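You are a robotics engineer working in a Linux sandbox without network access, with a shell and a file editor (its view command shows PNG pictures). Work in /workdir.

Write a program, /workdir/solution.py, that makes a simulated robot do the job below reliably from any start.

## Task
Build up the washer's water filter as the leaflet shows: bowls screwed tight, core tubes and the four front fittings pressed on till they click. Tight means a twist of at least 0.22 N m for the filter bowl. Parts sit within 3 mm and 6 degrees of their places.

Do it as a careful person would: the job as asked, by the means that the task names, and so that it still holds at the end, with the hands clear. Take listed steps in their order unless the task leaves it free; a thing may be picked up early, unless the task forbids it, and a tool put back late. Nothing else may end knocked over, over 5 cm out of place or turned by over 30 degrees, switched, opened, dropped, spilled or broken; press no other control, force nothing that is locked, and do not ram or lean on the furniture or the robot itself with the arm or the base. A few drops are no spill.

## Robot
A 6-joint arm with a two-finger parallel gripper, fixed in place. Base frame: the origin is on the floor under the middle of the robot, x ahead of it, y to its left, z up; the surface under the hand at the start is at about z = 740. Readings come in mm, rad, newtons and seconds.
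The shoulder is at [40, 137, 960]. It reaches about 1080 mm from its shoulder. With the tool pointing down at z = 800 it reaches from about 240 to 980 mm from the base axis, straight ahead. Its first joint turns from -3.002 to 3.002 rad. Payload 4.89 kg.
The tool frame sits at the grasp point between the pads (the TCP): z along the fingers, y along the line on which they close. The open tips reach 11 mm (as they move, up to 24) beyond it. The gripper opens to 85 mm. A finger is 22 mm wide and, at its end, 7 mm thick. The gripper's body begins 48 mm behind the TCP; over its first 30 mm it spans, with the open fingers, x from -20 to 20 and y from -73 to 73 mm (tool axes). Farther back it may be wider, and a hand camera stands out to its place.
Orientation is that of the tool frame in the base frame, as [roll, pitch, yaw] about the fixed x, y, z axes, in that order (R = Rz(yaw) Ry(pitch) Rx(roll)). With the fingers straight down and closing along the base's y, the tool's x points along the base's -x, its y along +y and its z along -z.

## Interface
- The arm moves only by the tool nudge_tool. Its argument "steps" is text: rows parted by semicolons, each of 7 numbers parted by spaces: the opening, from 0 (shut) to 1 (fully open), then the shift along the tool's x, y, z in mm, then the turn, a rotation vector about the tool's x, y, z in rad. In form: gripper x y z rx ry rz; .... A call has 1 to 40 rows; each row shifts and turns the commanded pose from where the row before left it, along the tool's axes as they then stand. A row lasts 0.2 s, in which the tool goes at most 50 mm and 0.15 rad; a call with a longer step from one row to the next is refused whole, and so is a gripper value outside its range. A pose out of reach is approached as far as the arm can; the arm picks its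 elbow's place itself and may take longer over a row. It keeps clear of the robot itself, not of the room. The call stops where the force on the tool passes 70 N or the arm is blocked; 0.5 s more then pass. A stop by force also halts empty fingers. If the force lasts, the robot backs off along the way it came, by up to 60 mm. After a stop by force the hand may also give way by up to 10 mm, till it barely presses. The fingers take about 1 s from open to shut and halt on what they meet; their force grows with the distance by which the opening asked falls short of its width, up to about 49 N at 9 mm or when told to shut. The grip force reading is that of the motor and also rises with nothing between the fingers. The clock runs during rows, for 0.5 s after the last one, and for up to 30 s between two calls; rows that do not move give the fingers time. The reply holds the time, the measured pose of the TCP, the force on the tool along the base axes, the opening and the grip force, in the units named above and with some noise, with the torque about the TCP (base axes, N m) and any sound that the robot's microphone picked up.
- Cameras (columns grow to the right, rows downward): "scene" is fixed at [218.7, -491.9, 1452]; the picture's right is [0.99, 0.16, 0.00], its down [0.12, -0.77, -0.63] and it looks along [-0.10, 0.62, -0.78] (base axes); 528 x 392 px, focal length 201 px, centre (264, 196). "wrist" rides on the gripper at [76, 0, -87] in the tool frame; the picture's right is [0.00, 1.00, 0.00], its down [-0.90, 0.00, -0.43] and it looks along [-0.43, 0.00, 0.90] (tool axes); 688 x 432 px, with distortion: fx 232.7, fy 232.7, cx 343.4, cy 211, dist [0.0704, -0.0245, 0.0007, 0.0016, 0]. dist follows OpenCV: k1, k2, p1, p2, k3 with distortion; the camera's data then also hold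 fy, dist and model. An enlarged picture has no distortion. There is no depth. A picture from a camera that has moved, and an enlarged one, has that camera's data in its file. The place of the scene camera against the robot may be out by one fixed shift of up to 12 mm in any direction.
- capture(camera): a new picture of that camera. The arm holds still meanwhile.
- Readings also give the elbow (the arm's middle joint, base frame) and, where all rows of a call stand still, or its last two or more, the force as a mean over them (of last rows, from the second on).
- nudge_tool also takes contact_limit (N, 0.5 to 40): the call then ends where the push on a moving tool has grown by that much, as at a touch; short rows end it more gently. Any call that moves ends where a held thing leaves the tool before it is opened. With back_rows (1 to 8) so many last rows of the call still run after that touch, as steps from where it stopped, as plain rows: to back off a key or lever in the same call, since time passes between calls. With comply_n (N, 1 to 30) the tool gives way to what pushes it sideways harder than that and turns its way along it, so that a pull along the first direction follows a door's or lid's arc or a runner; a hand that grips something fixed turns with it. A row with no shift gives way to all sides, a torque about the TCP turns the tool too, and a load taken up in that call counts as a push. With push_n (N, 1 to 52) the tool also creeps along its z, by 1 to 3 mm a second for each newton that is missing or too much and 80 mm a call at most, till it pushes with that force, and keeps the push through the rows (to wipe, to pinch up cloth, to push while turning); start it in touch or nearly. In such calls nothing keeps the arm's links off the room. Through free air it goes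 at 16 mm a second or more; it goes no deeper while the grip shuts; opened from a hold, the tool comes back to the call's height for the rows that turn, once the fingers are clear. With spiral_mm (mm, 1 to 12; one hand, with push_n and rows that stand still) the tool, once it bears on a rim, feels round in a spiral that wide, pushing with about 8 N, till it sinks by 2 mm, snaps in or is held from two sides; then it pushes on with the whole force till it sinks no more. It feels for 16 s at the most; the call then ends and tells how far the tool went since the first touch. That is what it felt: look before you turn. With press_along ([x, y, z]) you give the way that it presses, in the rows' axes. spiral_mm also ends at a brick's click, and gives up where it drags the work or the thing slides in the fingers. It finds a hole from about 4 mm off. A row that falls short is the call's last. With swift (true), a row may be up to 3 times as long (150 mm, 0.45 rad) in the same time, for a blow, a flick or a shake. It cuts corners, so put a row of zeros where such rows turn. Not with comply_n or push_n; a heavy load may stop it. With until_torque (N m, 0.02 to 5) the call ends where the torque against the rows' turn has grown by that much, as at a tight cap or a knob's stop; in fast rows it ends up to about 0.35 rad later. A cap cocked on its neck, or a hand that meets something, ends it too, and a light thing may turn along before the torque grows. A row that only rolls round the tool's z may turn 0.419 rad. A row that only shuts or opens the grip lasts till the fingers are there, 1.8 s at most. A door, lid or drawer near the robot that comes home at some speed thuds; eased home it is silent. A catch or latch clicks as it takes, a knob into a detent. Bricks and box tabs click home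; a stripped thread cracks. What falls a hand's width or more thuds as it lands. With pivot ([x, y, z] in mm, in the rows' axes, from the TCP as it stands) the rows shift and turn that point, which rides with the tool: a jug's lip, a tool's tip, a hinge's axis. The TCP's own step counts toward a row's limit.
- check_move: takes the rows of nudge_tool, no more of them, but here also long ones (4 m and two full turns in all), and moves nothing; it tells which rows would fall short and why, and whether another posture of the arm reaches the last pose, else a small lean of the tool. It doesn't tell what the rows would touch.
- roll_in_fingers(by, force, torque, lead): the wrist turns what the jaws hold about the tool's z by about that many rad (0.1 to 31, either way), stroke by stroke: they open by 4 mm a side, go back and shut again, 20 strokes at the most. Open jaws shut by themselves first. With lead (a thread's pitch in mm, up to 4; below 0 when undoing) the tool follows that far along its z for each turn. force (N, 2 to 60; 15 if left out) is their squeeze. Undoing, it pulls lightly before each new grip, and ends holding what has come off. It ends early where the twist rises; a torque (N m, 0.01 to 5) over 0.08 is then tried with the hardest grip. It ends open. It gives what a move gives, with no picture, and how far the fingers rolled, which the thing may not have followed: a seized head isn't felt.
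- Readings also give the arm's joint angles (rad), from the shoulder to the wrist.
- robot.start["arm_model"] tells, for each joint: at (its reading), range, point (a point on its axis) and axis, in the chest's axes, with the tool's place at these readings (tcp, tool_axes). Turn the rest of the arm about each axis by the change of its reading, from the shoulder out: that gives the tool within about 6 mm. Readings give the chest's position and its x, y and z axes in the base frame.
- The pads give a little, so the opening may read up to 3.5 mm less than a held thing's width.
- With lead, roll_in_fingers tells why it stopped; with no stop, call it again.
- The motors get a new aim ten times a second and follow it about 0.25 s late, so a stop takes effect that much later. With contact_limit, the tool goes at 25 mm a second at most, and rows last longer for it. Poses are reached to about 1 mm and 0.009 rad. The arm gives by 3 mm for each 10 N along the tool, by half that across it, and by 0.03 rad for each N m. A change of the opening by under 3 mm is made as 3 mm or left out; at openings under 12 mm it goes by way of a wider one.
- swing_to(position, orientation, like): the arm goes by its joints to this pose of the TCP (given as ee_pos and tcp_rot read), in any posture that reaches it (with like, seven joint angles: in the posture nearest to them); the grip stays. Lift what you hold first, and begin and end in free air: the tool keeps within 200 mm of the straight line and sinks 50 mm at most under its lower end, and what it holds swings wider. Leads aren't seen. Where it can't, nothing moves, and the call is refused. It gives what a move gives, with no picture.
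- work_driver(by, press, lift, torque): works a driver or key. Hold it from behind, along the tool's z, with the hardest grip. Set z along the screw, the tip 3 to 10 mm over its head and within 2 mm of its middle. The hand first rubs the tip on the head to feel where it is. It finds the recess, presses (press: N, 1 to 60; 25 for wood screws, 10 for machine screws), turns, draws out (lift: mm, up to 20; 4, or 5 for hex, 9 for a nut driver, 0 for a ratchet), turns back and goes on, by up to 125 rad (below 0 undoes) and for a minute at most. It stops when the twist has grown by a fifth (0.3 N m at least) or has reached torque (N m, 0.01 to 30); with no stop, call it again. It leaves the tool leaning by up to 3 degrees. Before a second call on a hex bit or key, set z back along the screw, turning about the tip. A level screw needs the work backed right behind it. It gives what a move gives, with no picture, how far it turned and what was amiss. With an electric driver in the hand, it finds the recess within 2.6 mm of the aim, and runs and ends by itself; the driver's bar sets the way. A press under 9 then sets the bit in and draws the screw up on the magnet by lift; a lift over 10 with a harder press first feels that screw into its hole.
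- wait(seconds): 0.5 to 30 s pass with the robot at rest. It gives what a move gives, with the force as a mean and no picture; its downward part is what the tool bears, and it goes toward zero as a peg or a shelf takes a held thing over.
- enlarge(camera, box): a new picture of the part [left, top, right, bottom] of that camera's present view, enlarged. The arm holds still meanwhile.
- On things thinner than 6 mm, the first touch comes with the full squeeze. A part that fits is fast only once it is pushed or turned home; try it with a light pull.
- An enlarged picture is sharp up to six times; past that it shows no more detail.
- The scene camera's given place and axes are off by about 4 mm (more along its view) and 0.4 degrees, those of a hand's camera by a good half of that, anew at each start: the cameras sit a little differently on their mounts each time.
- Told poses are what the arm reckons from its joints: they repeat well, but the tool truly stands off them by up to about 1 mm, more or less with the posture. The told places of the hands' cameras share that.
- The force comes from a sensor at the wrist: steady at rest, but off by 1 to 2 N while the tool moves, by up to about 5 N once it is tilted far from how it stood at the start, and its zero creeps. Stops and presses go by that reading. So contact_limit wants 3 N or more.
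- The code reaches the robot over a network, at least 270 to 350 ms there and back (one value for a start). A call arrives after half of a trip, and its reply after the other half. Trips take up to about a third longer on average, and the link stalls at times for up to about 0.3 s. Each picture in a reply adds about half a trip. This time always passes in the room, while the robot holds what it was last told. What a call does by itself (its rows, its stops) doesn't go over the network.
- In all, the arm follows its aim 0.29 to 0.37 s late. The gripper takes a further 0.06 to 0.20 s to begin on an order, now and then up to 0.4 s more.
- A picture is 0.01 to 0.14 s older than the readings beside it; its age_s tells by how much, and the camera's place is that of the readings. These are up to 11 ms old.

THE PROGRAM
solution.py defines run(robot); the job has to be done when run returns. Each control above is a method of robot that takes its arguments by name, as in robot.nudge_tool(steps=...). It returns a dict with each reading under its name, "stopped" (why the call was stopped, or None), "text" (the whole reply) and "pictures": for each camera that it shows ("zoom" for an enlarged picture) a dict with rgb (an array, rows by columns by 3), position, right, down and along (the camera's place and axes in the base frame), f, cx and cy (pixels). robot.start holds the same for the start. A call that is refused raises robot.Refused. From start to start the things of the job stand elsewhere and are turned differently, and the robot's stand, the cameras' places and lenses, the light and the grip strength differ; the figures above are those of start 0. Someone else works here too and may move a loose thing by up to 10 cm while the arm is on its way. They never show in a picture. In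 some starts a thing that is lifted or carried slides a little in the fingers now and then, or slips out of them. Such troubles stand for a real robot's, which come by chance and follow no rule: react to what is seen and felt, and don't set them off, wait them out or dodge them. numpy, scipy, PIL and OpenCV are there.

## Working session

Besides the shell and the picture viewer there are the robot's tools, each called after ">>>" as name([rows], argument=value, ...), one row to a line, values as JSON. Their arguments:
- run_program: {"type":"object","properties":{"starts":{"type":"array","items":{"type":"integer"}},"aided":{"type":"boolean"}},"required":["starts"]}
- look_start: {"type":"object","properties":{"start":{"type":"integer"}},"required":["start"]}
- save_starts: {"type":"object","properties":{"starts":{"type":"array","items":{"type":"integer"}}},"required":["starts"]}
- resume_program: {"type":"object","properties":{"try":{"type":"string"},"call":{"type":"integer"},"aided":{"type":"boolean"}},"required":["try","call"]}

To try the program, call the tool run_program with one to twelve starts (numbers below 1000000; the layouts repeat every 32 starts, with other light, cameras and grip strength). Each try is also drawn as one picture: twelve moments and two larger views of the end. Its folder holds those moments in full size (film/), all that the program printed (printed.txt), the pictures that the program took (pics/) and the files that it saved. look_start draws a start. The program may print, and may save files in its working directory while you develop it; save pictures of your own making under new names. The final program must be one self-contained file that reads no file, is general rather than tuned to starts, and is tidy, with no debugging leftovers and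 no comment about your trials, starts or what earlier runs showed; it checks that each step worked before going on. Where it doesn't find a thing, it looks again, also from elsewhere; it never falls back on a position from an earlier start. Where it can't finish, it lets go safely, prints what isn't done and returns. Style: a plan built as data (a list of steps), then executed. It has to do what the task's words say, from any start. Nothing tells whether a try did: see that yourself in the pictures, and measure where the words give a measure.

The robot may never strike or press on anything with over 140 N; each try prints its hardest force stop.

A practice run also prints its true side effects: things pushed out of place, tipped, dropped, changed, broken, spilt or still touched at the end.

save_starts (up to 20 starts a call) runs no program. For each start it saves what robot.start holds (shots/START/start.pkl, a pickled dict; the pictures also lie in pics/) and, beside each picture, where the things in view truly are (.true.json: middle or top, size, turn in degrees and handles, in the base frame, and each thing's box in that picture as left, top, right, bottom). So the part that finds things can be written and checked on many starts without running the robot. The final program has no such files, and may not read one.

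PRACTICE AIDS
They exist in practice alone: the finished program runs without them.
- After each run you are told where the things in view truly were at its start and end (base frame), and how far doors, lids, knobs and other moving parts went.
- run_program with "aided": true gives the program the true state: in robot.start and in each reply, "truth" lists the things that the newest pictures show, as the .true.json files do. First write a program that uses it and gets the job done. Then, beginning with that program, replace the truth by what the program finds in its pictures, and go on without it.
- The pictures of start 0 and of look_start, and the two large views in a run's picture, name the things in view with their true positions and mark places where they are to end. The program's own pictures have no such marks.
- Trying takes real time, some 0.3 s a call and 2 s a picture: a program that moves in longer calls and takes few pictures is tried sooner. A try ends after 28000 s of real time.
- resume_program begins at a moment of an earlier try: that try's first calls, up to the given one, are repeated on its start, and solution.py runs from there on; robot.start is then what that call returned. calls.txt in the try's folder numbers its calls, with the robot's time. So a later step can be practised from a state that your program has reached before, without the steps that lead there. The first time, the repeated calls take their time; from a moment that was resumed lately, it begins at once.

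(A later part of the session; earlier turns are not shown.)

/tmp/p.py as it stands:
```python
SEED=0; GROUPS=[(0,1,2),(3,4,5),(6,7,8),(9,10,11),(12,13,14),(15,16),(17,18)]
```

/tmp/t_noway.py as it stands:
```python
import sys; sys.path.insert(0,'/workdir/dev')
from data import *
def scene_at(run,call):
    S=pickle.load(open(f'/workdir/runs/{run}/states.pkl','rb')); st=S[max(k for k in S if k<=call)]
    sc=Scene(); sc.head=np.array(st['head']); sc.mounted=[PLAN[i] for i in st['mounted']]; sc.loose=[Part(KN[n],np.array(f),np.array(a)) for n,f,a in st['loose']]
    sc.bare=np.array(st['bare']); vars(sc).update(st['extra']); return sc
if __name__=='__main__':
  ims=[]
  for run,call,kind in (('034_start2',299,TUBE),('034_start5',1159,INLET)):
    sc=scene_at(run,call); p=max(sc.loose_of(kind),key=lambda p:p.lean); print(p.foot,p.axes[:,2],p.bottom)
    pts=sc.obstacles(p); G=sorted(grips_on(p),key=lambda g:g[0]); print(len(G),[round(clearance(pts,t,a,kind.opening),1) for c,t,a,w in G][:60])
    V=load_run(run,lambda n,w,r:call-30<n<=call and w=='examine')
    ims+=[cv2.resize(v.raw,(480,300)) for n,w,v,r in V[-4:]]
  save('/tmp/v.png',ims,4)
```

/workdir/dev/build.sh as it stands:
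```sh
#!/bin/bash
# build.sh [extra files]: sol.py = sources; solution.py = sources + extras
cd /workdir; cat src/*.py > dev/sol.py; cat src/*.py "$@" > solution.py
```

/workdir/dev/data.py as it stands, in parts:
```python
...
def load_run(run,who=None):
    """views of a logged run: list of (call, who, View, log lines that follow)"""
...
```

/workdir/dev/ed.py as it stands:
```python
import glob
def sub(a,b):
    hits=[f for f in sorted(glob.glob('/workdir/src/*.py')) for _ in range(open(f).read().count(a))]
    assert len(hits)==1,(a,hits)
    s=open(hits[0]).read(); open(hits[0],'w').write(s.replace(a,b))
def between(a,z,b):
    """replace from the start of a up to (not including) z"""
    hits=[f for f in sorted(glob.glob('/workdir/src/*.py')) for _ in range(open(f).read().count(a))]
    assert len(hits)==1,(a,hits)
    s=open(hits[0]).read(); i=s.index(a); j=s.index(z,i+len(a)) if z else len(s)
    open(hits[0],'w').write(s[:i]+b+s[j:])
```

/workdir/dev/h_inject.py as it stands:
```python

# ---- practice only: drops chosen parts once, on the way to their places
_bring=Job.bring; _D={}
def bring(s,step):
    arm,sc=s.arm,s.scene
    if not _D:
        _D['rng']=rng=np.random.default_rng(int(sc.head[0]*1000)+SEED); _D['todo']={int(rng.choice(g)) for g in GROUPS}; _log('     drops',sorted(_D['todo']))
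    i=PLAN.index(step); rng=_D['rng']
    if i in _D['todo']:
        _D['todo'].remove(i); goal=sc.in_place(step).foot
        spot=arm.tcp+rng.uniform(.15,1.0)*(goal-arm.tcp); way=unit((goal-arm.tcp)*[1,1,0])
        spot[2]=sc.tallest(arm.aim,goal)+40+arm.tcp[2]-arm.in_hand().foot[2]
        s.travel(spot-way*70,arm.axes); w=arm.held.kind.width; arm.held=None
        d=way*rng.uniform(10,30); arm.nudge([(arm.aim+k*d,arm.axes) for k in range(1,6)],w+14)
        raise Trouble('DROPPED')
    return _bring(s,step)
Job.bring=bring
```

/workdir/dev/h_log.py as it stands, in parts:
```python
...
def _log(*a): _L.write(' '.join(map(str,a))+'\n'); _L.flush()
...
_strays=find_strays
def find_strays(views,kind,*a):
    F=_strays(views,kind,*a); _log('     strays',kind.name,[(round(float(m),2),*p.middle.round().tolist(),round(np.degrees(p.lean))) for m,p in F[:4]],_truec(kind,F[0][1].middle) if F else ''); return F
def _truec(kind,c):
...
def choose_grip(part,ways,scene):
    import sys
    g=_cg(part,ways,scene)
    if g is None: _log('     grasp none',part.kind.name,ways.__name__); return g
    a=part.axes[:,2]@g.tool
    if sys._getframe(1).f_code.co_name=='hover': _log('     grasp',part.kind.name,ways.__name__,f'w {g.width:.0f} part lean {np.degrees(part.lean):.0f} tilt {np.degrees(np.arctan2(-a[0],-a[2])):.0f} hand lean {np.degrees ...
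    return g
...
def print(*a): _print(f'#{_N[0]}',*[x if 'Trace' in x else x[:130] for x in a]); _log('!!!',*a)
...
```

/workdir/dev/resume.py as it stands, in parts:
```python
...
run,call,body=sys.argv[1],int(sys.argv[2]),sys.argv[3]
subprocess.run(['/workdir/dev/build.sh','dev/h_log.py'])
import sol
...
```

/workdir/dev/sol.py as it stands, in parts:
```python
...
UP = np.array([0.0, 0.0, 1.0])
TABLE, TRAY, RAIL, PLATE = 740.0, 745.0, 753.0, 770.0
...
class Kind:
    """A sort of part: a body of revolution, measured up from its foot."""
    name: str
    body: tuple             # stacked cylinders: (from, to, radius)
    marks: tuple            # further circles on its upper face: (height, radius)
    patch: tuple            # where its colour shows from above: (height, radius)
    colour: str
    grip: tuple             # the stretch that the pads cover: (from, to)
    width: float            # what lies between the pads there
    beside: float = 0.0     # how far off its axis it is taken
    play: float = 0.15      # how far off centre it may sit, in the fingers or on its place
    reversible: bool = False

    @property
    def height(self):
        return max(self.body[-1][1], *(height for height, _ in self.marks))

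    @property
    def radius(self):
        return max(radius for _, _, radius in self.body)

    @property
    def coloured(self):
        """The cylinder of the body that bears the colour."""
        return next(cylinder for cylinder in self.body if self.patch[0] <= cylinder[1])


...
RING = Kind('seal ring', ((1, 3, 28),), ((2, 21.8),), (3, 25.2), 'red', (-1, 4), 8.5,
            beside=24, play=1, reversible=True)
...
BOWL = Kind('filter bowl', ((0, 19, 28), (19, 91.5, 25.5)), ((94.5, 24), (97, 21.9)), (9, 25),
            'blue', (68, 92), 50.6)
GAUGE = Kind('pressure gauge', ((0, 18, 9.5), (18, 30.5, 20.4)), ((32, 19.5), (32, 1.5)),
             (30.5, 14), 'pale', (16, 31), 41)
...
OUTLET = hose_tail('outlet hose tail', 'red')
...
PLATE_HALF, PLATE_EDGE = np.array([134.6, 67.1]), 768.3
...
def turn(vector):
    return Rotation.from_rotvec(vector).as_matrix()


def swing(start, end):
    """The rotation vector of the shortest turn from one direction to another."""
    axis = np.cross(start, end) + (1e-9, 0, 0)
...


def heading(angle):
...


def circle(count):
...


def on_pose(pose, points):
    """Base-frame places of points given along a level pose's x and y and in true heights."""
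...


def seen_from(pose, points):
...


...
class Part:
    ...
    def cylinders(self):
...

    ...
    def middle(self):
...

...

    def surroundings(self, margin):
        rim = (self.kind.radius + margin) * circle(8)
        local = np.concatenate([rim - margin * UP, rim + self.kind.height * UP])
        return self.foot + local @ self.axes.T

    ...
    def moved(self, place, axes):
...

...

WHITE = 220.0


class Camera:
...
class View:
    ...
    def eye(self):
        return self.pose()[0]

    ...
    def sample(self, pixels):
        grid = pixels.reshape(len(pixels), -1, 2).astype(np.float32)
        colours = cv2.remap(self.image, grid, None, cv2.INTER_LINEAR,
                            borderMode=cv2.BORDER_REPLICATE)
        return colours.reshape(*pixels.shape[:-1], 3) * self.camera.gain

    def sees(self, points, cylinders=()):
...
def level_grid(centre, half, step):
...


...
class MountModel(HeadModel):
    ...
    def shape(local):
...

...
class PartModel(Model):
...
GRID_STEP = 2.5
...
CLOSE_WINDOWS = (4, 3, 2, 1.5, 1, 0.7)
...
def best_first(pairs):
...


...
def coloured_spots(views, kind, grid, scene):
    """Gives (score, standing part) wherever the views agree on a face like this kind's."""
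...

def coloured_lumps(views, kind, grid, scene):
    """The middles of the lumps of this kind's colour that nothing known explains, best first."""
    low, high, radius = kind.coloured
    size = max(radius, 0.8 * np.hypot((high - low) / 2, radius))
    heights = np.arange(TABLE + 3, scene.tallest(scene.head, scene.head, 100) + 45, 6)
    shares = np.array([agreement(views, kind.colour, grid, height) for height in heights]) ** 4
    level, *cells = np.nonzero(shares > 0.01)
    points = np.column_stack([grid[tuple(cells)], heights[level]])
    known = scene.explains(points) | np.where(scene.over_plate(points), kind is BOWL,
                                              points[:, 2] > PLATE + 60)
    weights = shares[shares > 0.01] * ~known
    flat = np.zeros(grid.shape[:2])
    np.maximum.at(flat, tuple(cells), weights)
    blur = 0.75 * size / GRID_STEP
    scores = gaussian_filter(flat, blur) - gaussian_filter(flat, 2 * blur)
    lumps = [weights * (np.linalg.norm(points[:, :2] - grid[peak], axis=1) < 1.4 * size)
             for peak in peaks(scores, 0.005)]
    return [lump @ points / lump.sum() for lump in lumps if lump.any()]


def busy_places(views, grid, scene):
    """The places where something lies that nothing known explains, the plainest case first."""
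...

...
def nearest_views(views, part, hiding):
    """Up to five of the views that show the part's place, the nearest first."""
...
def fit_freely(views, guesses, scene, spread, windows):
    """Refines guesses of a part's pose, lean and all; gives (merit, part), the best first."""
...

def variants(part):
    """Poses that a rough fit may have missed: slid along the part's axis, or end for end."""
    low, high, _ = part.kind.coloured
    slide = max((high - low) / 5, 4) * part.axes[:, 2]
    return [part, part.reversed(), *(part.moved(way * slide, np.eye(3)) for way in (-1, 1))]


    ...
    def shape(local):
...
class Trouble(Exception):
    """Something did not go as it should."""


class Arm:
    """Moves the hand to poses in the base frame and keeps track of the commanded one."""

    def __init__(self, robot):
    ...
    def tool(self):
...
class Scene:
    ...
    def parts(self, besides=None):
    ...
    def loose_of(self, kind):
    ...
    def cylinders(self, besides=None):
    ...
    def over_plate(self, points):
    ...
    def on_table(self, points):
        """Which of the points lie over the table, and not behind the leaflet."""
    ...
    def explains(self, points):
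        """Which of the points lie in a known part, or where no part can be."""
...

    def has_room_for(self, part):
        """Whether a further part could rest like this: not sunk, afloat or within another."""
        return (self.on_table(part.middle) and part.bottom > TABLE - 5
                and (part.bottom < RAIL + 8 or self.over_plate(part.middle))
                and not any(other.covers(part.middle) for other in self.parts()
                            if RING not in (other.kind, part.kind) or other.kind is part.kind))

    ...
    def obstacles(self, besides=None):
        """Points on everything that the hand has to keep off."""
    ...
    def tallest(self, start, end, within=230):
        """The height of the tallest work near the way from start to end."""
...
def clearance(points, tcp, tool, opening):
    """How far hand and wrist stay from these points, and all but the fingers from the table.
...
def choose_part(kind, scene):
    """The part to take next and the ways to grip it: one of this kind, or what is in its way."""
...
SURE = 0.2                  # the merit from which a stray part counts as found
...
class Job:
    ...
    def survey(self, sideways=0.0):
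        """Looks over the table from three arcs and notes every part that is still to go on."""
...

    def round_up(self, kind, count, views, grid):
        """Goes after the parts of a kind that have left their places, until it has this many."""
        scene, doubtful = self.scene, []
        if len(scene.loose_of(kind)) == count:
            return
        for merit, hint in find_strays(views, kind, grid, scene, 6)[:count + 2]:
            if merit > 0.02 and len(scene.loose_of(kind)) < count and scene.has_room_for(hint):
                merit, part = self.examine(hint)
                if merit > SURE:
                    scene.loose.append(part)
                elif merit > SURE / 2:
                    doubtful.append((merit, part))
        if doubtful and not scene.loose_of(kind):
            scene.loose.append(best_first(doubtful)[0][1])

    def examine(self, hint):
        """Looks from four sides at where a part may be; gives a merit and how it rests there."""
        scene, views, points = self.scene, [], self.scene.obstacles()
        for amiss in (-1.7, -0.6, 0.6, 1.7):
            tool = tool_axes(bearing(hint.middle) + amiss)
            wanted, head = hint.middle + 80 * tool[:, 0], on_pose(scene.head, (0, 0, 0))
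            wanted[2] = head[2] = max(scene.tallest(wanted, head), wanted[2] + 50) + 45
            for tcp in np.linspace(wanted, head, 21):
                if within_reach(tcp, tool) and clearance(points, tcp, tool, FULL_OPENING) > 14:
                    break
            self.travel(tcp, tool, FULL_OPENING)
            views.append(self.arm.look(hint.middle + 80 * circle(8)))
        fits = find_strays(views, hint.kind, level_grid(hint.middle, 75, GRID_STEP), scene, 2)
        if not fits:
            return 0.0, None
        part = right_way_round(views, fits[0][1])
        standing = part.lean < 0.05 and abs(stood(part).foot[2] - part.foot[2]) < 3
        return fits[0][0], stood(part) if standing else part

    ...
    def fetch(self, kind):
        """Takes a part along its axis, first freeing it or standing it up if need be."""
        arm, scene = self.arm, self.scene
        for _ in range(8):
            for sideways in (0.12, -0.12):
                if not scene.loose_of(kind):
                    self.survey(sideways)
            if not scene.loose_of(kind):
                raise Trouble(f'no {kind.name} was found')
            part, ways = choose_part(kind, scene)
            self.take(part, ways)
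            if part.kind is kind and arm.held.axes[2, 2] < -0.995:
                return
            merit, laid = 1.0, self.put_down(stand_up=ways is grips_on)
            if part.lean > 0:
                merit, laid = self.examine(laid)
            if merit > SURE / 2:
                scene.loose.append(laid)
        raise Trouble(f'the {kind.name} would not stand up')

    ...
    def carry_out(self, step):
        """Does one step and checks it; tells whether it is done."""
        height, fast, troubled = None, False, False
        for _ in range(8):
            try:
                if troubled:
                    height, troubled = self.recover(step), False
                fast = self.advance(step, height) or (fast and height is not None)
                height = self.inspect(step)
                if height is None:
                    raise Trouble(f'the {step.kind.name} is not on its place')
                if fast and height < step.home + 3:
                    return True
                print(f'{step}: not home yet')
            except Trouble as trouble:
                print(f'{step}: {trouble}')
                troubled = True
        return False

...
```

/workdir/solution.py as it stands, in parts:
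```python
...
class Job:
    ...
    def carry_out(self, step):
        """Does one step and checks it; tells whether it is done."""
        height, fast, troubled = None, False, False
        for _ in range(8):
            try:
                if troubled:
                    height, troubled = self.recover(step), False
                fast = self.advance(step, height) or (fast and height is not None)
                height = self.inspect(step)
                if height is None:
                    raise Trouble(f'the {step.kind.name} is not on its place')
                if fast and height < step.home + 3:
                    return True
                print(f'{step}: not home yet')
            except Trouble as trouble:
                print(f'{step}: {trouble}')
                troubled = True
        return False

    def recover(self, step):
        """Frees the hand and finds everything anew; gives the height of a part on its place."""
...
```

View /tmp/v.png

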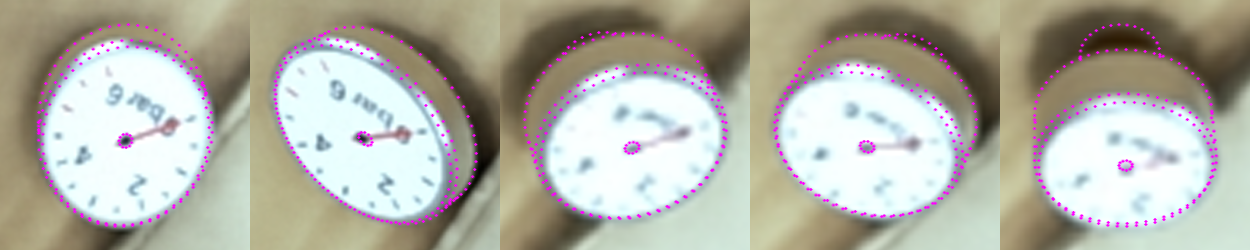

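```bash
cd /workdir/dev; cp -r ../src /tmp/src_bak037; python - <<'E'
from ed import *
sub('''        return colours.reshape(*pixels.shape[:-1], 3) * self.camera.gain
''','''        gain = self.camera.gain
        return np.minimum(colours.reshape(*pixels.shape[:-1], 3) * gain, GLARE * gain.min())
''')
sub('''WHITE = 220.0
''','''WHITE = 220.0
GLARE = 250.0           # from here on, an overexposed pixel no longer tells its colour
''')
sub('''    def surroundings(self, margin):
''','''    @property
    def skin(self):
        """Points on its cylinders."""
        local = [height * UP + radius * circle(12) for low, high, radius in self.kind.body
                 for height in np.linspace(low, high, 2 + int(high - low) // 20)]
        return self.foot + np.concatenate(local) @ self.axes.T

    def surroundings(self, margin):
''')
sub('''    def has_room_for(self, part):
        """Whether a further part could rest like this: not sunk, afloat or within another."""
        return (self.on_table(part.middle) and part.bottom > TABLE - 5
                and (part.bottom < RAIL + 8 or self.over_plate(part.middle))
''','''    def depth(self, points):
        """How deep the deepest of these points lies in the table, the plate or a known part."""
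        local = seen_from(self.head, points)
        depths = [TABLE - points[:, 2], ([*PLATE_HALF, PLATE] - abs(local)).min(1)]
        for part in self.parts():
            local = (points - part.foot) @ part.axes
            out, up = np.linalg.norm(local[:, :2], axis=1), local[:, 2]
            depths += [np.min([radius - out, up - low, high - up], axis=0)
                       for low, high, radius in part.kind.body]
        return np.max(depths)

    def has_room_for(self, part):
        """Whether a further part could rest like this: not afloat, sunk or within another."""
        return (self.on_table(part.middle)
                and (part.bottom < RAIL + 8 or self.over_plate(part.middle))
                and self.depth(part.skin) < 5
''')
sub('''def coloured_lumps(views, kind, grid, scene):''','''def coloured_lumps(views, kind, grid, heights, scene):''')
sub('''    heights = np.arange(TABLE + 3, scene.tallest(scene.head, scene.head, 100) + 45, 6)
''','')
sub('''    known = scene.explains(points) | np.where(scene.over_plate(points), kind is BOWL,
                                              points[:, 2] > PLATE + 60)
''','''    known = scene.explains(points) | scene.over_plate(points) & (kind is BOWL)
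''')
between('def find_strays(','def variants(','''def tumbled(kind, middle):
    """Guesses of a part that has its coloured cylinder at this middle, pointing every way."""
    ways = [turn(swing(UP, rise * UP + np.sqrt(1 - rise ** 2) * heading(2.4 * index)))
            for index, rise in enumerate(np.linspace(1, -1, 60))]
    return [Part(kind, middle - 5 * UP - np.mean(kind.coloured[:2]) * axes[:, 2], axes)
            for axes in ways]


def guesses_below(views, kind, grid, scene, count):
    """Groups of guesses for so many places where a part seems to rest on table or plate."""
    middles = coloured_lumps(views, kind, grid, np.arange(TABLE + 3, PLATE + 60, 6), scene)[:count]
    middles += [place for place in busy_places(views, grid, scene)[:count]
                if all(np.linalg.norm(place - middle) > 12 for middle in middles)]
    return [tumbled(kind, middle) for middle in middles] + [
        [spot] for _, spot in coloured_spots(views, kind, grid, scene)[:2 * count]]


def guesses_on_head(views, kind, scene):
    """Groups of guesses for a part on top of the mounted ones, or for a bowl on the blue plate."""
    if kind is not BOWL:
        heights = np.arange(PLATE + 50, scene.tallest(scene.head, scene.head) + 45, 6)
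        lumps = coloured_lumps(views, kind, level_grid(scene.head, 150, GRID_STEP), heights, scene)
        return [tumbled(kind, middle) for middle in lumps[:6]]
    ways = [Part(kind, np.zeros(3), turn(swing(UP, axis))) for axis in (UP, -UP, *circle(24))]
    groups = [[way.moved(on_pose(scene.head, (x, y, PLATE + 2 - way.bottom))
                         - way.middle * [1, 1, 0], np.eye(3))
               for way in ways for y in np.arange(-64, 65, 16)] for x in np.arange(-128, 129, 16)]
    return [[part for part in group if scene.depth(part.skin) < 8] for group in groups]


def find_strays(views, groups, scene):
    """The best fit from each group of guesses; gives (merit, part), the best first."""
    found = []
    for guesses in filter(None, groups):
        near = nearest_views(views, guesses[0], scene.cylinders())
        if len(near) >= 2:
            rough = fit_freely(near[:4], guesses, scene, (5, 5, 5, 0.2, 0.2), (10, 7, 5, 3))
            guesses = [variant for _, part in rough[:6] for variant in variants(part)]
            found += fit_freely(near, guesses, scene, (3, 3, 3, 0.1, 0.1), (5, *CLOSE_WINDOWS))[:1]
    return best_first(found)


''')
between('    def round_up(','    def examine(','''    def round_up(self, kind, count, views, grid):
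        """Goes after the parts of a kind that have left their places, until it has this many."""
        scene, doubtful = self.scene, []
        for guess in (lambda: guesses_below(views, kind, grid, scene, 6),
                      lambda: guesses_on_head(views, kind, scene)):
            if len(scene.loose_of(kind)) == count:
                return
            for merit, hint in find_strays(views, guess(), scene)[:count + 2]:
                if merit > 0.02 and len(scene.loose_of(kind)) < count and scene.has_room_for(hint):
                    merit, part = self.examine(hint)
                    if merit > SURE:
                        scene.loose.append(part)
                    elif merit > SURE / 2:
                        doubtful.append((merit, part))
        if doubtful and not scene.loose_of(kind):
            scene.loose.append(best_first(doubtful)[0][1])

''')
sub('''        fits = find_strays(views, hint.kind, level_grid(hint.middle, 75, GRID_STEP), scene, 2)
''','''        groups = guesses_below(views, hint.kind, level_grid(hint.middle, 75, GRID_STEP), scene, 2)
        fits = find_strays(views, [[hint], *groups], scene)
''')
s=open('h_log.py').read()
s=s.replace('''def find_strays(views,kind,*a):
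    F=_strays(views,kind,*a); _log(''','''def find_strays(views,groups,*a):
    F=_strays(views,groups,*a); kind=next((g[0].kind for g in groups if g),RING); _log(''')
open('h_log.py','w').write(s)
E
./build.sh dev/h_log.py; cat > /tmp/t_plate.py <<'E'
import sys; sys.path.insert(0,'/tmp')
from t_noway import *
for run,a,kind,true in (('037_start7',813,BOWL,(719,324,797)),('037_start16',876,BOWL,(731,142,821)),('037_start30',1083,BOWL,None),('035_start2',1586,OUTLET,(605,100,893)),('037_start30',1083,GAUGE,(892,-103,756))):
    A=load_run(run,lambda n,w,r:a<n<a+70 and w=='survey')[:17]; V=[v for n,w,v,r in A]; sc=scene_at(run,A[-1][0]+1)
    sc.loose=[p for p in sc.loose if not (p.kind is GAUGE and kind is GAUGE)]
    print(run,kind.name,true,V[0].camera.gain)
    for name,f in (('below',lambda:guesses_below(V,kind,level_grid(sc.head,560,GRID_STEP),sc,6)),('head',lambda:guesses_on_head(V,kind,sc))):
        t=time.time(); G=f(); F=find_strays(V,G,sc)
        print('  ',name,sum(map(len,G)),f'{time.time()-t:.0f}s',[(round(float(m),2),*p.middle.round().tolist(),round(np.degrees(p.lean))) for m,p in F[:5]],flush=True)
E
python /tmp/t_plate.py
```

```text
037_start7 filter bowl (719, 324, 797) [1.13 1.13 1.14]
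   below 731 46s [(0.17, 521.0, 239.0, 788.0, 107), (0.05, 688.0, 289.0, 828.0, 2), (0.05, 951.0, 379.0, 797.0, 79), (0.05, 901.0, 423.0, 788.0, 100), (0.05, 574.0, 242.0, 816.0, 7)]
   head 1967 140s [(0.44, 722.0, 325.0, 797.0, 92), (0.44, 722.0, 325.0, 797.0, 92), (0.15, 737.0, 333.0, 797.0, 93), (0.14, 737.0, 336.0, 794.0, 93), (0.12, 704.0, 316.0, 796.0, 93)]
037_start16 filter bowl (731, 142, 821) [1.16 1.14 1.17]
   below 728 47s [(0.08, 664.0, 110.0, 799.0, 78), (0.07, 734.0, 403.0, 786.0, 104), (0.05, 881.0, 272.0, 788.0, 101), (0.05, 757.0, 190.0, 829.0, 8), (0.05, 639.0, 96.0, 820.0, 12)]
   head 2199 154s [(0.31, 731.0, 142.0, 821.0, 5), (0.3, 731.0, 142.0, 821.0, 5), (0.1, 740.0, 158.0, 799.0, 88), (0.09, 750.0, 170.0, 798.0, 84), (0.09, 749.0, 145.0, 802.0, 85)]
037_start30 filter bowl None [1.05 0.91 0.87]
   below 730 55s [(0.07, 758.0, 296.0, 812.0, 67), (0.06, 732.0, 260.0, 805.0, 76), (0.05, 731.0, 266.0, 820.0, 3), (0.05, 918.0, 331.0, 789.0, 102), (0.04, 678.0, 157.0, 824.0, 44)]
Still running in the background as job /tmp/bash_jobs.1000/bfa6c9d6c3b6 (pid 26044).
```

```bash
tail -9 /tmp/bash_jobs.1000/bfa6c9d6c3b6/stdout; cat /tmp/bash_jobs.1000/bfa6c9d6c3b6/stderr; cd /workdir; cat > /tmp/t_prof.py <<'E'
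import sys; sys.path.insert(0,'/tmp')
from t_noway import *
import cProfile,pstats
run,a,kind='037_start7',813,BOWL
A=load_run(run,lambda n,w,r:a<n<a+70 and w=='survey')[:17]; V=[v for n,w,v,r in A]; sc=scene_at(run,A[-1][0]+1)
G=guesses_on_head(V,kind,sc); pr=cProfile.Profile(); pr.runcall(find_strays,V,G[9:11],sc); pstats.Stats(pr).sort_stats('cumtime').print_stats(14)
E
python /tmp/t_prof.py | cut -c1-130 | tail -20
```

```text
037_start30 filter bowl None [1.05 0.91 0.87]
   below 730 55s [(0.07, 758.0, 296.0, 812.0, 67), (0.06, 732.0, 260.0, 805.0, 76), (0.05, 731.0, 266.0, 820.0, 3), (0.05, 918.0, 331.0, 789.0, 102), (0.04, 678.0, 157.0, 824.0, 44)]
   head 1764 143s [(0.08, 781.0, 311.0, 798.0, 95), (0.08, 722.0, 256.0, 814.0, 173), (0.07, 659.0, 175.0, 794.0, 89), (0.07, 755.0, 296.0, 798.0, 103), (0.07, 767.0, 293.0, 801.0, 89)]
035_start2 outlet hose tail (605, 100, 893) [1.   0.99 0.97]
   below 362 23s [(0.01, 634.0, 147.0, 790.0, 6), (0.0, 686.0, 508.0, 763.0, 14), (0.0, 858.0, -118.0, 764.0, 2), (0.0, 848.0, 138.0, 759.0, 8), (0.0, 347.0, 411.0, 763.0, 5)]
   head 60 3s [(0.29, 605.0, 101.0, 894.0, 3)]
037_start30 pressure gauge (892, -103, 756) [1.05 0.91 0.87]
   below 732 48s [(0.46, 892.0, -103.0, 755.0, 4), (0.46, 892.0, -103.0, 755.0, 4), (0.46, 892.0, -103.0, 755.0, 3), (0.07, 998.0, 266.0, 781.0, 124), (0.05, 920.0, -119.0, 753.0, 174)]
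   head 360 14s [(0.09, 773.0, 248.0, 901.0, 145), (0.07, 806.0, 374.0, 873.0, 67)]
   Ordered by: cumulative time
   List reduced from 187 to 14 due to restriction <14>

   ncalls  tottime  percall  cumtime  percall filename:lineno(function)
        1    0.000    0.000   23.165   23.165 /workdir/dev/sol.py:788(find_strays)
        4    0.018    0.005   23.120    5.780 /workdir/dev/sol.py:745(fit_freely)
      300    0.006    0.000   21.940    0.073 /workdir/dev/sol.py:712(fit_part)
      300    0.353    0.001   21.925    0.073 /workdir/dev/sol.py:403(align)
     6960    0.692    0.000   14.705    0.002 /workdir/dev/sol.py:563(edges)
     7862    0.875    0.000   10.025    0.001 /workdir/dev/sol.py:350(sees)
    14822    4.253    0.000    8.680    0.001 /workdir/dev/sol.py:178(hidden_by_cylinders)
     6732    1.419    0.000    4.408    0.001 /workdir/dev/sol.py:381(match_edges)
   538235    3.807    0.000    3.807    0.000 {method 'reduce' of 'numpy.ufunc' objects}
     1248    0.054    0.000    3.333    0.003 /workdir/dev/sol.py:441(support)
    32766    0.206    0.000    2.328    0.000 /workdir/dev/sol.py:583(rim_line)
     8064    0.094    0.000    1.700    0.000 /workdir/dev/sol.py:423(misfit)
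```

```bash
cd /workdir/dev; python - <<'E'
from ed import *
sub('''    """Something did not go as it should."""
''','''    """Something did not go as it should."""


class Lost(Exception):
    """A part is nowhere to be found."""
''')
sub('''            for sideways in (0.12, -0.12):
                if not scene.loose_of(kind):
                    self.survey(sideways)
            if not scene.loose_of(kind):
                raise Trouble(f'no {kind.name} was found')
''','''            for sideways in (0.12, -0.12, 0.24, -0.24):
                if not scene.loose_of(kind):
                    self.survey(sideways)
            if not scene.loose_of(kind):
                raise Lost(f'no {kind.name} was found')
''')
sub('''    except Trouble as trouble:
        print(trouble)
''','''    except (Trouble, Lost) as trouble:
        print(trouble)
''')
sub('''        for guess in (lambda: guesses_below(views, kind, grid, scene, 6),
                      lambda: guesses_on_head(views, kind, scene)):
''','''        for guess, least in ((lambda: guesses_below(views, kind, grid, scene, 6), SURE / 2),
                             (lambda: guesses_on_head(views, kind, scene), SURE)):
''')
sub('''                    elif merit > SURE / 2:
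                        doubtful''','''                    elif merit > least:
                        doubtful''')
E
./build.sh dev/h_log.py; cat resume.py; cat > /tmp/t_plate2.py <<'E'
import sys; sys.path.insert(0,'/tmp')
from t_noway import *
for run,a,kind,true in (('037_start7',813,BOWL,(719,324,797)),('037_start16',876,BOWL,(731,142,821))):
    A=load_run(run,lambda n,w,r:a<n<a+70 and w=='survey')[:17]; V=[v for n,w,v,r in A]; sc=scene_at(run,A[-1][0]+1)
    G=[[p for p in g if np.linalg.norm(p.middle-true)<22] for g in guesses_on_head(V,kind,sc)]; m,p=find_strays(V,G,sc)[0]
    sc.loose.append(p); print(run,m,p.middle,np.degrees(p.lean))
    for ways in (grips_on,pinches_on):
        g=choose_grip(p,ways,sc); print(ways.__name__,g and (g.rests,g.tool[:,2],(g.tcp-p.foot)@p.axes,clearance(sc.obstacles(p),g.tcp,g.tool,g.opening)))
    try: q,w=choose_part(kind,sc); print(q is p,w.__name__)
    except Trouble as e: print(e)
E
python /tmp/t_plate2.py
```

```text
"""resume.py run call body.py : solution.py = sources + log + state + body (defines test(job))"""
import sys,pickle,os,subprocess,base64,zlib,numpy as np
sys.path.insert(0,'/workdir/dev')
run,call,body=sys.argv[1],int(sys.argv[2]),sys.argv[3]
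subprocess.run(['/workdir/dev/build.sh','dev/h_log.py'])
import sol
d=f'/workdir/runs/{run}/'
if os.path.exists(d+'states.pkl'):
    S=pickle.load(open(d+'states.pkl','rb')); st=S[call]
else:
    s=int(run.split('start')[1]); start=pickle.load(open(f'/workdir/shots/{s}/start.pkl','rb'))
    cam=sol.Camera(start); head,V=pickle.load(open(d+'views.pkl','rb')); cam.correction,cam.gain=V[-1][3],V[-1][4]
    for l in open(d+'log.txt'):
        if l[0]=='#' and int(l[1:].split()[0])>call: break
        if l.startswith('     head'):
            w=l.replace('[',' ').replace(']',' ').split(); head=np.array([float(w[1]),float(w[2]),np.radians(float(w[3]))])
    st=dict(cam={k:np.array(v).tolist() for k,v in vars(cam).items()},head=head.tolist(),mounted=[],loose=[],held=None,bare=[],opening=None,extra={})
blob=base64.b64encode(zlib.compress(pickle.dumps(st))).decode()
open('/workdir/solution.py','a').write(f'''
import base64,zlib
_ST=pickle.loads(zlib.decompress(base64.b64decode("{blob}")))
def _cam(s,start):
    for k,v in _ST['cam'].items(): setattr(s,k,np.array(v))
    s.gain=s.gain.astype(np.float32)
Camera.__init__=_cam
def run(robot):
    _N[0]={call}; r=_R(robot); job=Job(r,PLAN); K={{s.kind.name:s.kind for s in PLAN}}
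    p=lambda q:Part(K[q[0]],np.array(q[1]),np.array(q[2]))
    sc=job.scene; sc.head=np.array(_ST['head']); sc.mounted=[PLAN[i] for i in _ST['mounted']]; sc.loose=[p(q) for q in _ST['loose']]
    sc.bare=np.array(_ST['bare']).reshape(-1,2); job.arm.held=_ST['held'] and p(_ST['held']); vars(sc).update(_ST['extra'])
    if _ST['opening'] is not None: job.arm.opening=_ST['opening']
    job.arm.span=_ST.get('span',0)
    try: test(job)
    except Exception: print(traceback.format_exc()[-900:])
    pickle.dump(_S,open('states.pkl','wb'))
'''+open(body).read())
037_start7 0.43741982103463667 [721.53 324.63 797.12] 91.79572545748867
grips_on (2, array([ 0.04,  0.02, -1.  ]), array([-11.71,  -6.76,  49.31]), np.float64(2.3957073629483716))
pinches_on None
True grips_on
037_start16 0.3094035238874039 [731.16 142.28 820.81] 4.511035307152348
grips_on (0, array([-0.  , -0.08, -1.  ]), array([-0.  ,  0.  , 88.72]), np.float64(15.0))
pinches_on None
True grips_on
```

```bash
cd /workdir/dev; python - <<'E'
from ed import *
sub('class Lost(Exception):','class Lost(Trouble):')
sub('for sideways in (0.12, -0.12, 0.24, -0.24):','for sideways in (0.12, -0.12):')
sub('''    except (Trouble, Lost) as trouble:
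''','''    except Trouble as trouble:
''')
sub('''        height, fast, troubled = None, False, False
''','''        height, fast, troubled, searches = None, False, False, 0
''')
sub('''                print(f'{step}: {trouble}')
                troubled = True
''','''                print(f'{step}: {trouble}')
                troubled, searches = True, searches + isinstance(trouble, Lost)
                if searches == 2:
                    break
''')
E
cd ..; sed 's/rng.uniform(.15,1.0)/rng.uniform(.6,1.0)/' dev/h_inject.py > /tmp/h_inj.py; echo 'SEED=5; GROUPS=[(12,13,14),(15,16,17,18)]' > /tmp/p.py
dev/build.sh dev/h_log.py /tmp/h_inj.py /tmp/p.py; python -m py_compile solution.py && echo ok
```

```text
ok
```

>>> run_program(starts=[7,16,3,12,21,26], aided=true)

```text
start 7: the program ran to its end; ended at 2685 s after 1119 calls; force stops 0; side effects: none; picture: runs/038_start7/film.png
truly, at the start (base frame, mm): filter head middle [673.0, 318.0, 763.0], turned 28.0 degrees; seal ring middle [374.0, 587.0, 755.0], turned -45.0 degrees; sediment cartridge middle [651.0, 622.0, 780.0], turned -45.0 degrees; cartridge cap middle [477.0, 689.0, 752.0], turned -45.0 degrees; seal ring middle [435.0, 527.0, 755.0], turned -45.0 degrees; carbon cartridge middle [530.0, 742.0, 780.0], turned -45.0 degrees; cartridge cap middle [537.0, 629.0, 752.0], turned -45.0 degrees; seal ring middle [495.0, 467.0, 755.0], turned -45.0 degrees; resin cartridge middle [590.0, 682.0, 780.0], turned -45.0 degrees; cartridge cap middle [598.0, 569.0, 752.0], turned -45.0 degrees; core tube middle [428.0, 640.0, 784.0], turned -45.0 degrees; filter bowl middle [951.0, 301.0, 793.0], turned -45.0 degrees; core tube middle [488.0, 580.0, 784.0], turned -45.0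 degrees; filter bowl middle [1011.0, 240.0, 793.0], turned -45.0 degrees; core tube middle [548.0, 520.0, 784.0], turned -45.0 degrees; filter bowl middle [1071.0, 180.0, 793.0], turned -45.0 degrees
truly, at the end (base frame, mm): filter head middle [672.0, 318.0, 763.0], turned 28.0 degrees; seal ring middle [734.0, 382.0, 772.0], turned 23.0 degrees; sediment cartridge middle [584.0, 302.0, 805.0], turned 31.0 degrees; cartridge cap middle [735.0, 382.0, 847.0], turned 26.0 degrees; carbon cartridge middle [659.0, 342.0, 805.0], turned 25.0 degrees; cartridge cap middle [660.0, 342.0, 847.0], turned 31.0 degrees; resin cartridge middle [734.0, 381.0, 805.0], turned 31.0 degrees; cartridge cap middle [585.0, 303.0, 847.0], turned 37.0 degrees; filter bowl middle [584.0, 303.0, 822.0], turned 49.0 degrees; filter bowl middle [659.0, 342.0, 822.0], turned 56.0 degrees; filter bowl middle [780.0, 168.0, 774.0], turned 180.0 degrees; inlet hose tail middle [821.0, 148.0, 767.0], turned -39.0 degrees; outlet hose tail middle [986.0, 117.0, 767.0], turned -45.0 degrees; pressure gauge middle [862.0, -21.0, 756.0], turned 53.0 degrees; shut-off wheel middle [888.0, 216.0, 759.0], turned -45.0 degrees; filter leaflet middle [903.0, 563.0, 873.0], turned -45.0 degrees
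#513 filter bowl at +85 mm along the head: DROPPED
#596 filter bowl at +85 mm along the head: the fingers do not get at the filter bowl
#680 filter bowl at +85 mm along the head: the fingers do not get at the filter bowl
#768 filter bowl at +85 mm along the head: the fingers do not get at the filter bowl
#856 filter bowl at +85 mm along the head: the fingers do not get at the filter bowl
#940 filter bowl at +85 mm along the head: the fingers do not get at the filter bowl
#1028 filter bowl at +85 mm along the head: the fingers do not get at the filter bowl
#1115 filter bowl at +85 mm along the head: the fingers do not get at the filter bowl
#1119 not done: filter bowl at +85 mm along the head; pressure gauge at -34 mm along the head; shut-off wheel at +34 mm along the head;

start 16: the program ran to its end; ended at 2201 s after 1007 calls; force stops 0; side effects: none; picture: runs/038_start16/film.png
truly, at the start (base frame, mm): filter head middle [733.0, 177.0, 763.0], turned 34.0 degrees; seal ring middle [374.0, 445.0, 755.0], turned -45.0 degrees; sediment cartridge middle [651.0, 481.0, 780.0], turned -45.0 degrees; cartridge cap middle [477.0, 548.0, 752.0], turned -45.0 degrees; seal ring middle [435.0, 385.0, 755.0], turned -45.0 degrees; carbon cartridge middle [530.0, 601.0, 780.0], turned -45.0 degrees; cartridge cap middle [537.0, 488.0, 752.0], turned -45.0 degrees; seal ring middle [495.0, 325.0, 755.0], turned -45.0 degrees; resin cartridge middle [590.0, 541.0, 780.0], turned -45.0 degrees; cartridge cap middle [598.0, 428.0, 752.0], turned -45.0 degrees; core tube middle [428.0, 498.0, 784.0], turned -45.0 degrees; filter bowl middle [951.0, 159.0, 793.0], turned -45.0 degrees; core tube middle [488.0, 438.0, 784.0], turned -45.0 degrees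; filter bowl middle [1011.0, 99.0, 793.0], turned -45.0 degrees; core tube middle [548.0, 378.0, 784.0], turned -45.0 degrees; filter bowl middle [1071.0, 39.0, 793.0], turned -45.0 degrees
truly, at the end (base frame, mm): filter head middle [734.0, 167.0, 763.0], turned 25.0 degrees; seal ring middle [800.0, 227.0, 772.0], turned 28.0 degrees; sediment cartridge middle [645.0, 156.0, 805.0], turned 58.0 degrees; cartridge cap middle [799.0, 227.0, 847.0], turned 27.0 degrees; carbon cartridge middle [723.0, 192.0, 805.0], turned 28.0 degrees; cartridge cap middle [645.0, 156.0, 847.0], turned 35.0 degrees; seal ring middle [721.0, 191.0, 772.0], turned 29.0 degrees; resin cartridge middle [800.0, 227.0, 805.0], turned 34.0 degrees; cartridge cap middle [722.0, 191.0, 847.0], turned 39.0 degrees; filter bowl middle [645.0, 156.0, 822.0], turned 62.0 degrees; filter bowl middle [722.0, 192.0, 822.0], turned 0.0 degrees; filter bowl middle [799.0, 228.0, 822.0], turned 64.0 degrees; inlet hose tail middle [661.0, 85.0, 796.0], turned 81.0 degrees; outlet hose tail middle [843.0, 170.0, 796.0], turned -141.0 degrees; pressure gauge middle [721.0, 113.0, 790.0], turned -4.0 degrees; shut-off wheel middle [783.0, 142.0, 789.0], turned 76.0 degrees
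#451 filter bowl at -85 mm along the head: the head is not where it was
#508 filter bowl at +0 mm along the head: the filter bowl is not where it was
#590 filter bowl at +0 mm along the head: DROPPED
#863 outlet hose tail at +100 mm along the head: DROPPED
#1007 the filter is built up

start 3: the program ran to its end; ended at 2037 s after 959 calls; force stops 0; side effects: none; picture: runs/038_start3/film.png
truly, at the start (base frame, mm): filter head middle [758.0, 188.0, 763.0], turned -47.0 degrees; seal ring middle [410.0, 410.0, 755.0], turned -45.0 degrees; sediment cartridge middle [686.0, 445.0, 780.0], turned -45.0 degrees; cartridge cap middle [513.0, 513.0, 752.0], turned -45.0 degrees; seal ring middle [470.0, 350.0, 755.0], turned -45.0 degrees; carbon cartridge middle [566.0, 566.0, 780.0], turned -45.0 degrees; cartridge cap middle [573.0, 453.0, 752.0], turned -45.0 degrees; seal ring middle [530.0, 290.0, 755.0], turned -45.0 degrees; resin cartridge middle [626.0, 506.0, 780.0], turned -45.0 degrees; cartridge cap middle [633.0, 392.0, 752.0], turned -45.0 degrees; core tube middle [463.0, 463.0, 784.0], turned -45.0 degrees; filter bowl middle [986.0, 124.0, 793.0], turned -45.0 degrees; core tube middle [523.0, 403.0, 784.0], turned -45.0 degrees; filter bowl middle [1047.0, 64.0, 793.0], turned -45.0 degrees; core tube middle [583.0, 343.0, 784.0], turned -45.0 degrees; filter bowl middle [1107.0, 4.0, 793.0], turned -45.0 degrees
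truly, at the end (base frame, mm): filter head middle [757.0, 189.0, 763.0], turned -48.0 degrees; seal ring middle [777.0, 208.0, 772.0], turned -47.0 degrees; sediment cartridge middle [721.0, 270.0, 805.0], turned -14.0 degrees; cartridge cap middle [720.0, 270.0, 847.0], turned -38.0 degrees; carbon cartridge middle [778.0, 208.0, 805.0], turned -45.0 degrees; cartridge cap middle [835.0, 145.0, 847.0], turned -34.0 degrees; seal ring middle [834.0, 146.0, 772.0], turned -49.0 degrees; resin cartridge middle [835.0, 146.0, 805.0], turned -32.0 degrees; cartridge cap middle [778.0, 208.0, 847.0], turned -27.0 degrees; filter bowl middle [720.0, 271.0, 822.0], turned -11.0 degrees; filter bowl middle [778.0, 208.0, 822.0], turned -7.0 degrees; filter bowl middle [835.0, 145.0, 822.0], turned 110.0 degrees; inlet hose tail middle [658.0, 234.0, 796.0], turned -152.0 degrees; outlet hose tail middle [793.0, 86.0, 796.0], turned 10.0 degrees; pressure gauge middle [702.0, 185.0, 790.0], turned -151.0 degrees; shut-off wheel middle [748.0, 135.0, 789.0], turned 0.0 degrees
#380 cartridge cap at +0 mm along the head: the cartridge cap is not where it was
#593 filter bowl at +85 mm along the head: DROPPED
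#798 inlet hose tail at -100 mm along the head: DROPPED
#959 the filter is built up

start 12: the program ran to its end; ended at 2629 s after 1066 calls; force stops 0; side effects: none; picture: runs/038_start12/film.png
truly, at the start (base frame, mm): filter head middle [717.0, 176.0, 763.0], turned 4.0 degrees; seal ring middle [410.0, 410.0, 755.0], turned -45.0 degrees; sediment cartridge middle [686.0, 446.0, 780.0], turned -45.0 degrees; cartridge cap middle [512.0, 513.0, 752.0], turned -45.0 degrees; seal ring middle [470.0, 350.0, 755.0], turned -45.0 degrees; carbon cartridge middle [565.0, 566.0, 780.0], turned -45.0 degrees; cartridge cap middle [573.0, 453.0, 752.0], turned -45.0 degrees; seal ring middle [530.0, 290.0, 755.0], turned -45.0 degrees; resin cartridge middle [626.0, 506.0, 780.0], turned -45.0 degrees; cartridge cap middle [633.0, 393.0, 752.0], turned -45.0 degrees; core tube middle [463.0, 463.0, 784.0], turned -45.0 degrees; filter bowl middle [986.0, 124.0, 793.0], turned -45.0 degrees; core tube middle [523.0, 403.0, 784.0], turned -45.0 degrees; filter bowl middle [1046.0, 64.0, 793.0], turned -45.0 degrees; core tube middle [583.0, 343.0, 784.0], turned -45.0 degrees; filter bowl middle [1107.0, 4.0, 793.0], turned -45.0 degrees
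truly, at the end (base frame, mm): filter head middle [716.0, 176.0, 763.0], turned 2.0 degrees; seal ring middle [715.0, 204.0, 772.0], turned 10.0 degrees; sediment cartridge middle [630.0, 201.0, 805.0], turned 36.0 degrees; cartridge cap middle [631.0, 202.0, 847.0], turned 11.0 degrees; carbon cartridge middle [715.0, 205.0, 805.0], turned 5.0 degrees; cartridge cap middle [715.0, 204.0, 847.0], turned 15.0 degrees; seal ring middle [799.0, 207.0, 772.0], turned 5.0 degrees; resin cartridge middle [800.0, 207.0, 805.0], turned 17.0 degrees; cartridge cap middle [800.0, 207.0, 847.0], turned 23.0 degrees; filter bowl middle [800.0, 207.0, 822.0], turned 102.0 degrees; filter bowl middle [630.0, 202.0, 822.0], turned 42.0 degrees; filter bowl middle [715.0, 204.0, 822.0], turned 39.0 degrees; inlet hose tail middle [617.0, 130.0, 796.0], turned 49.0 degrees; outlet hose tail middle [817.0, 136.0, 796.0], turned 53.0 degrees; pressure gauge middle [683.0, 132.0, 790.0], turned -99.0 degrees; shut-off wheel middle [751.0, 134.0, 789.0], turned 53.0 degrees
#411 filter bowl at -85 mm along the head: DROPPED
#517 filter bowl at -85 mm along the head: the filter bowl is not where it was
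#878 inlet hose tail at -100 mm along the head: DROPPED
#1043 outlet hose tail at +100 mm along the head: not home yet
#1066 the filter is built up

start 21: the program ran to its end; ended at 1819 s after 828 calls; force stops 0; side effects: none; picture: runs/038_start21/film.png
truly, at the start (base frame, mm): filter head middle [596.0, 262.0, 763.0], turned -107.0 degrees; seal ring middle [304.0, 516.0, 755.0], turned -45.0 degrees; sediment cartridge middle [580.0, 552.0, 780.0], turned -45.0 degrees; cartridge cap middle [407.0, 619.0, 752.0], turned -45.0 degrees; seal ring middle [364.0, 456.0, 755.0], turned -45.0 degrees; carbon cartridge middle [460.0, 672.0, 780.0], turned -45.0 degrees; cartridge cap middle [467.0, 559.0, 752.0], turned -45.0 degrees; seal ring middle [424.0, 396.0, 755.0], turned -45.0 degrees; resin cartridge middle [520.0, 612.0, 780.0], turned -45.0 degrees; cartridge cap middle [527.0, 499.0, 752.0], turned -45.0 degrees; core tube middle [357.0, 569.0, 784.0], turned -45.0 degrees; filter bowl middle [880.0, 230.0, 793.0], turned -45.0 degrees; core tube middle [417.0, 509.0, 784.0], turned -45.0 degrees; filter bowl middle [940.0, 170.0, 793.0], turned -45.0 degrees; core tube middle [477.0, 449.0, 784.0], turned -45.0 degrees; filter bowl middle [1001.0, 110.0, 793.0], turned -45.0 degrees
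truly, at the end (base frame, mm): filter head middle [596.0, 262.0, 763.0], turned -107.0 degrees; seal ring middle [598.0, 173.0, 772.0], turned -113.0 degrees; sediment cartridge middle [648.0, 335.0, 805.0], turned -104.0 degrees; cartridge cap middle [598.0, 172.0, 847.0], turned -111.0 degrees; seal ring middle [622.0, 254.0, 772.0], turned -103.0 degrees; carbon cartridge middle [623.0, 253.0, 805.0], turned -110.0 degrees; cartridge cap middle [623.0, 253.0, 847.0], turned -104.0 degrees; seal ring middle [648.0, 335.0, 772.0], turned -102.0 degrees; resin cartridge middle [598.0, 173.0, 805.0], turned -104.0 degrees; cartridge cap middle [648.0, 335.0, 847.0], turned -98.0 degrees; filter bowl middle [648.0, 334.0, 822.0], turned -9.0 degrees; filter bowl middle [623.0, 253.0, 822.0], turned -77.0 degrees; filter bowl middle [597.0, 172.0, 822.0], turned -69.0 degrees; inlet hose tail middle [585.0, 370.0, 796.0], turned -57.0 degrees; outlet hose tail middle [525.0, 179.0, 796.0], turned -57.0 degrees; pressure gauge middle [565.0, 307.0, 790.0], turned -8.0 degrees
#413 filter bowl at -85 mm along the head: DROPPED
#612 pressure gauge at -34 mm along the head: DROPPED
#828 the filter is built up

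start 26: the program ran to its end; ended at 2121 s after 949 calls; force stops 0; side effects: none; picture: runs/038_start26/film.png
truly, at the start (base frame, mm): filter head middle [692.0, 364.0, 763.0], turned 51.0 degrees; seal ring middle [374.0, 587.0, 755.0], turned -45.0 degrees; sediment cartridge middle [651.0, 622.0, 780.0], turned -45.0 degrees; seal ring middle [435.0, 527.0, 755.0], turned -45.0 degrees; carbon cartridge middle [530.0, 742.0, 780.0], turned -45.0 degrees; cartridge cap middle [537.0, 629.0, 752.0], turned -45.0 degrees; seal ring middle [495.0, 467.0, 755.0], turned -45.0 degrees; resin cartridge middle [590.0, 682.0, 780.0], turned -45.0 degrees; cartridge cap middle [598.0, 569.0, 752.0], turned -45.0 degrees; core tube middle [428.0, 640.0, 784.0], turned -45.0 degrees; filter bowl middle [951.0, 301.0, 793.0], turned -45.0 degrees; core tube middle [488.0, 580.0, 784.0], turned -45.0 degrees; filter bowl middle [1011.0, 240.0, 793.0], turned -45.0 degrees; core tube middle [548.0, 520.0, 784.0], turned -45.0 degrees; filter bowl middle [1071.0, 180.0, 793.0], turned -45.0 degrees; inlet hose tail middle [820.0, 148.0, 767.0], turned -45.0 degrees
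truly, at the end (base frame, mm): filter head middle [677.0, 366.0, 763.0], turned 30.0 degrees; seal ring middle [737.0, 432.0, 772.0], turned 25.0 degrees; sediment cartridge middle [589.0, 348.0, 805.0], turned 33.0 degrees; cartridge cap middle [737.0, 432.0, 847.0], turned 27.0 degrees; seal ring middle [663.0, 389.0, 772.0], turned 34.0 degrees; carbon cartridge middle [663.0, 390.0, 805.0], turned 27.0 degrees; cartridge cap middle [664.0, 390.0, 847.0], turned 33.0 degrees; resin cartridge middle [737.0, 432.0, 805.0], turned 33.0 degrees; cartridge cap middle [590.0, 348.0, 847.0], turned 39.0 degrees; filter bowl middle [590.0, 347.0, 822.0], turned 58.0 degrees; filter bowl middle [663.0, 390.0, 822.0], turned 70.0 degrees; filter bowl middle [737.0, 432.0, 822.0], turned 61.0 degrees; inlet hose tail middle [612.0, 278.0, 796.0], turned 75.0 degrees; outlet hose tail middle [786.0, 378.0, 796.0], turned -118.0 degrees; pressure gauge middle [670.0, 311.0, 790.0], turned -118.0 degrees; shut-off wheel middle [728.0, 345.0, 789.0], turned 69.0 degrees
#438 filter bowl at +0 mm along the head: the filter bowl is not where it was
#522 filter bowl at +0 mm along the head: DROPPED
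#624 filter bowl at +0 mm along the head: the head is not where it was
#834 outlet hose tail at +100 mm along the head: DROPPED
#949 the filter is built up
```

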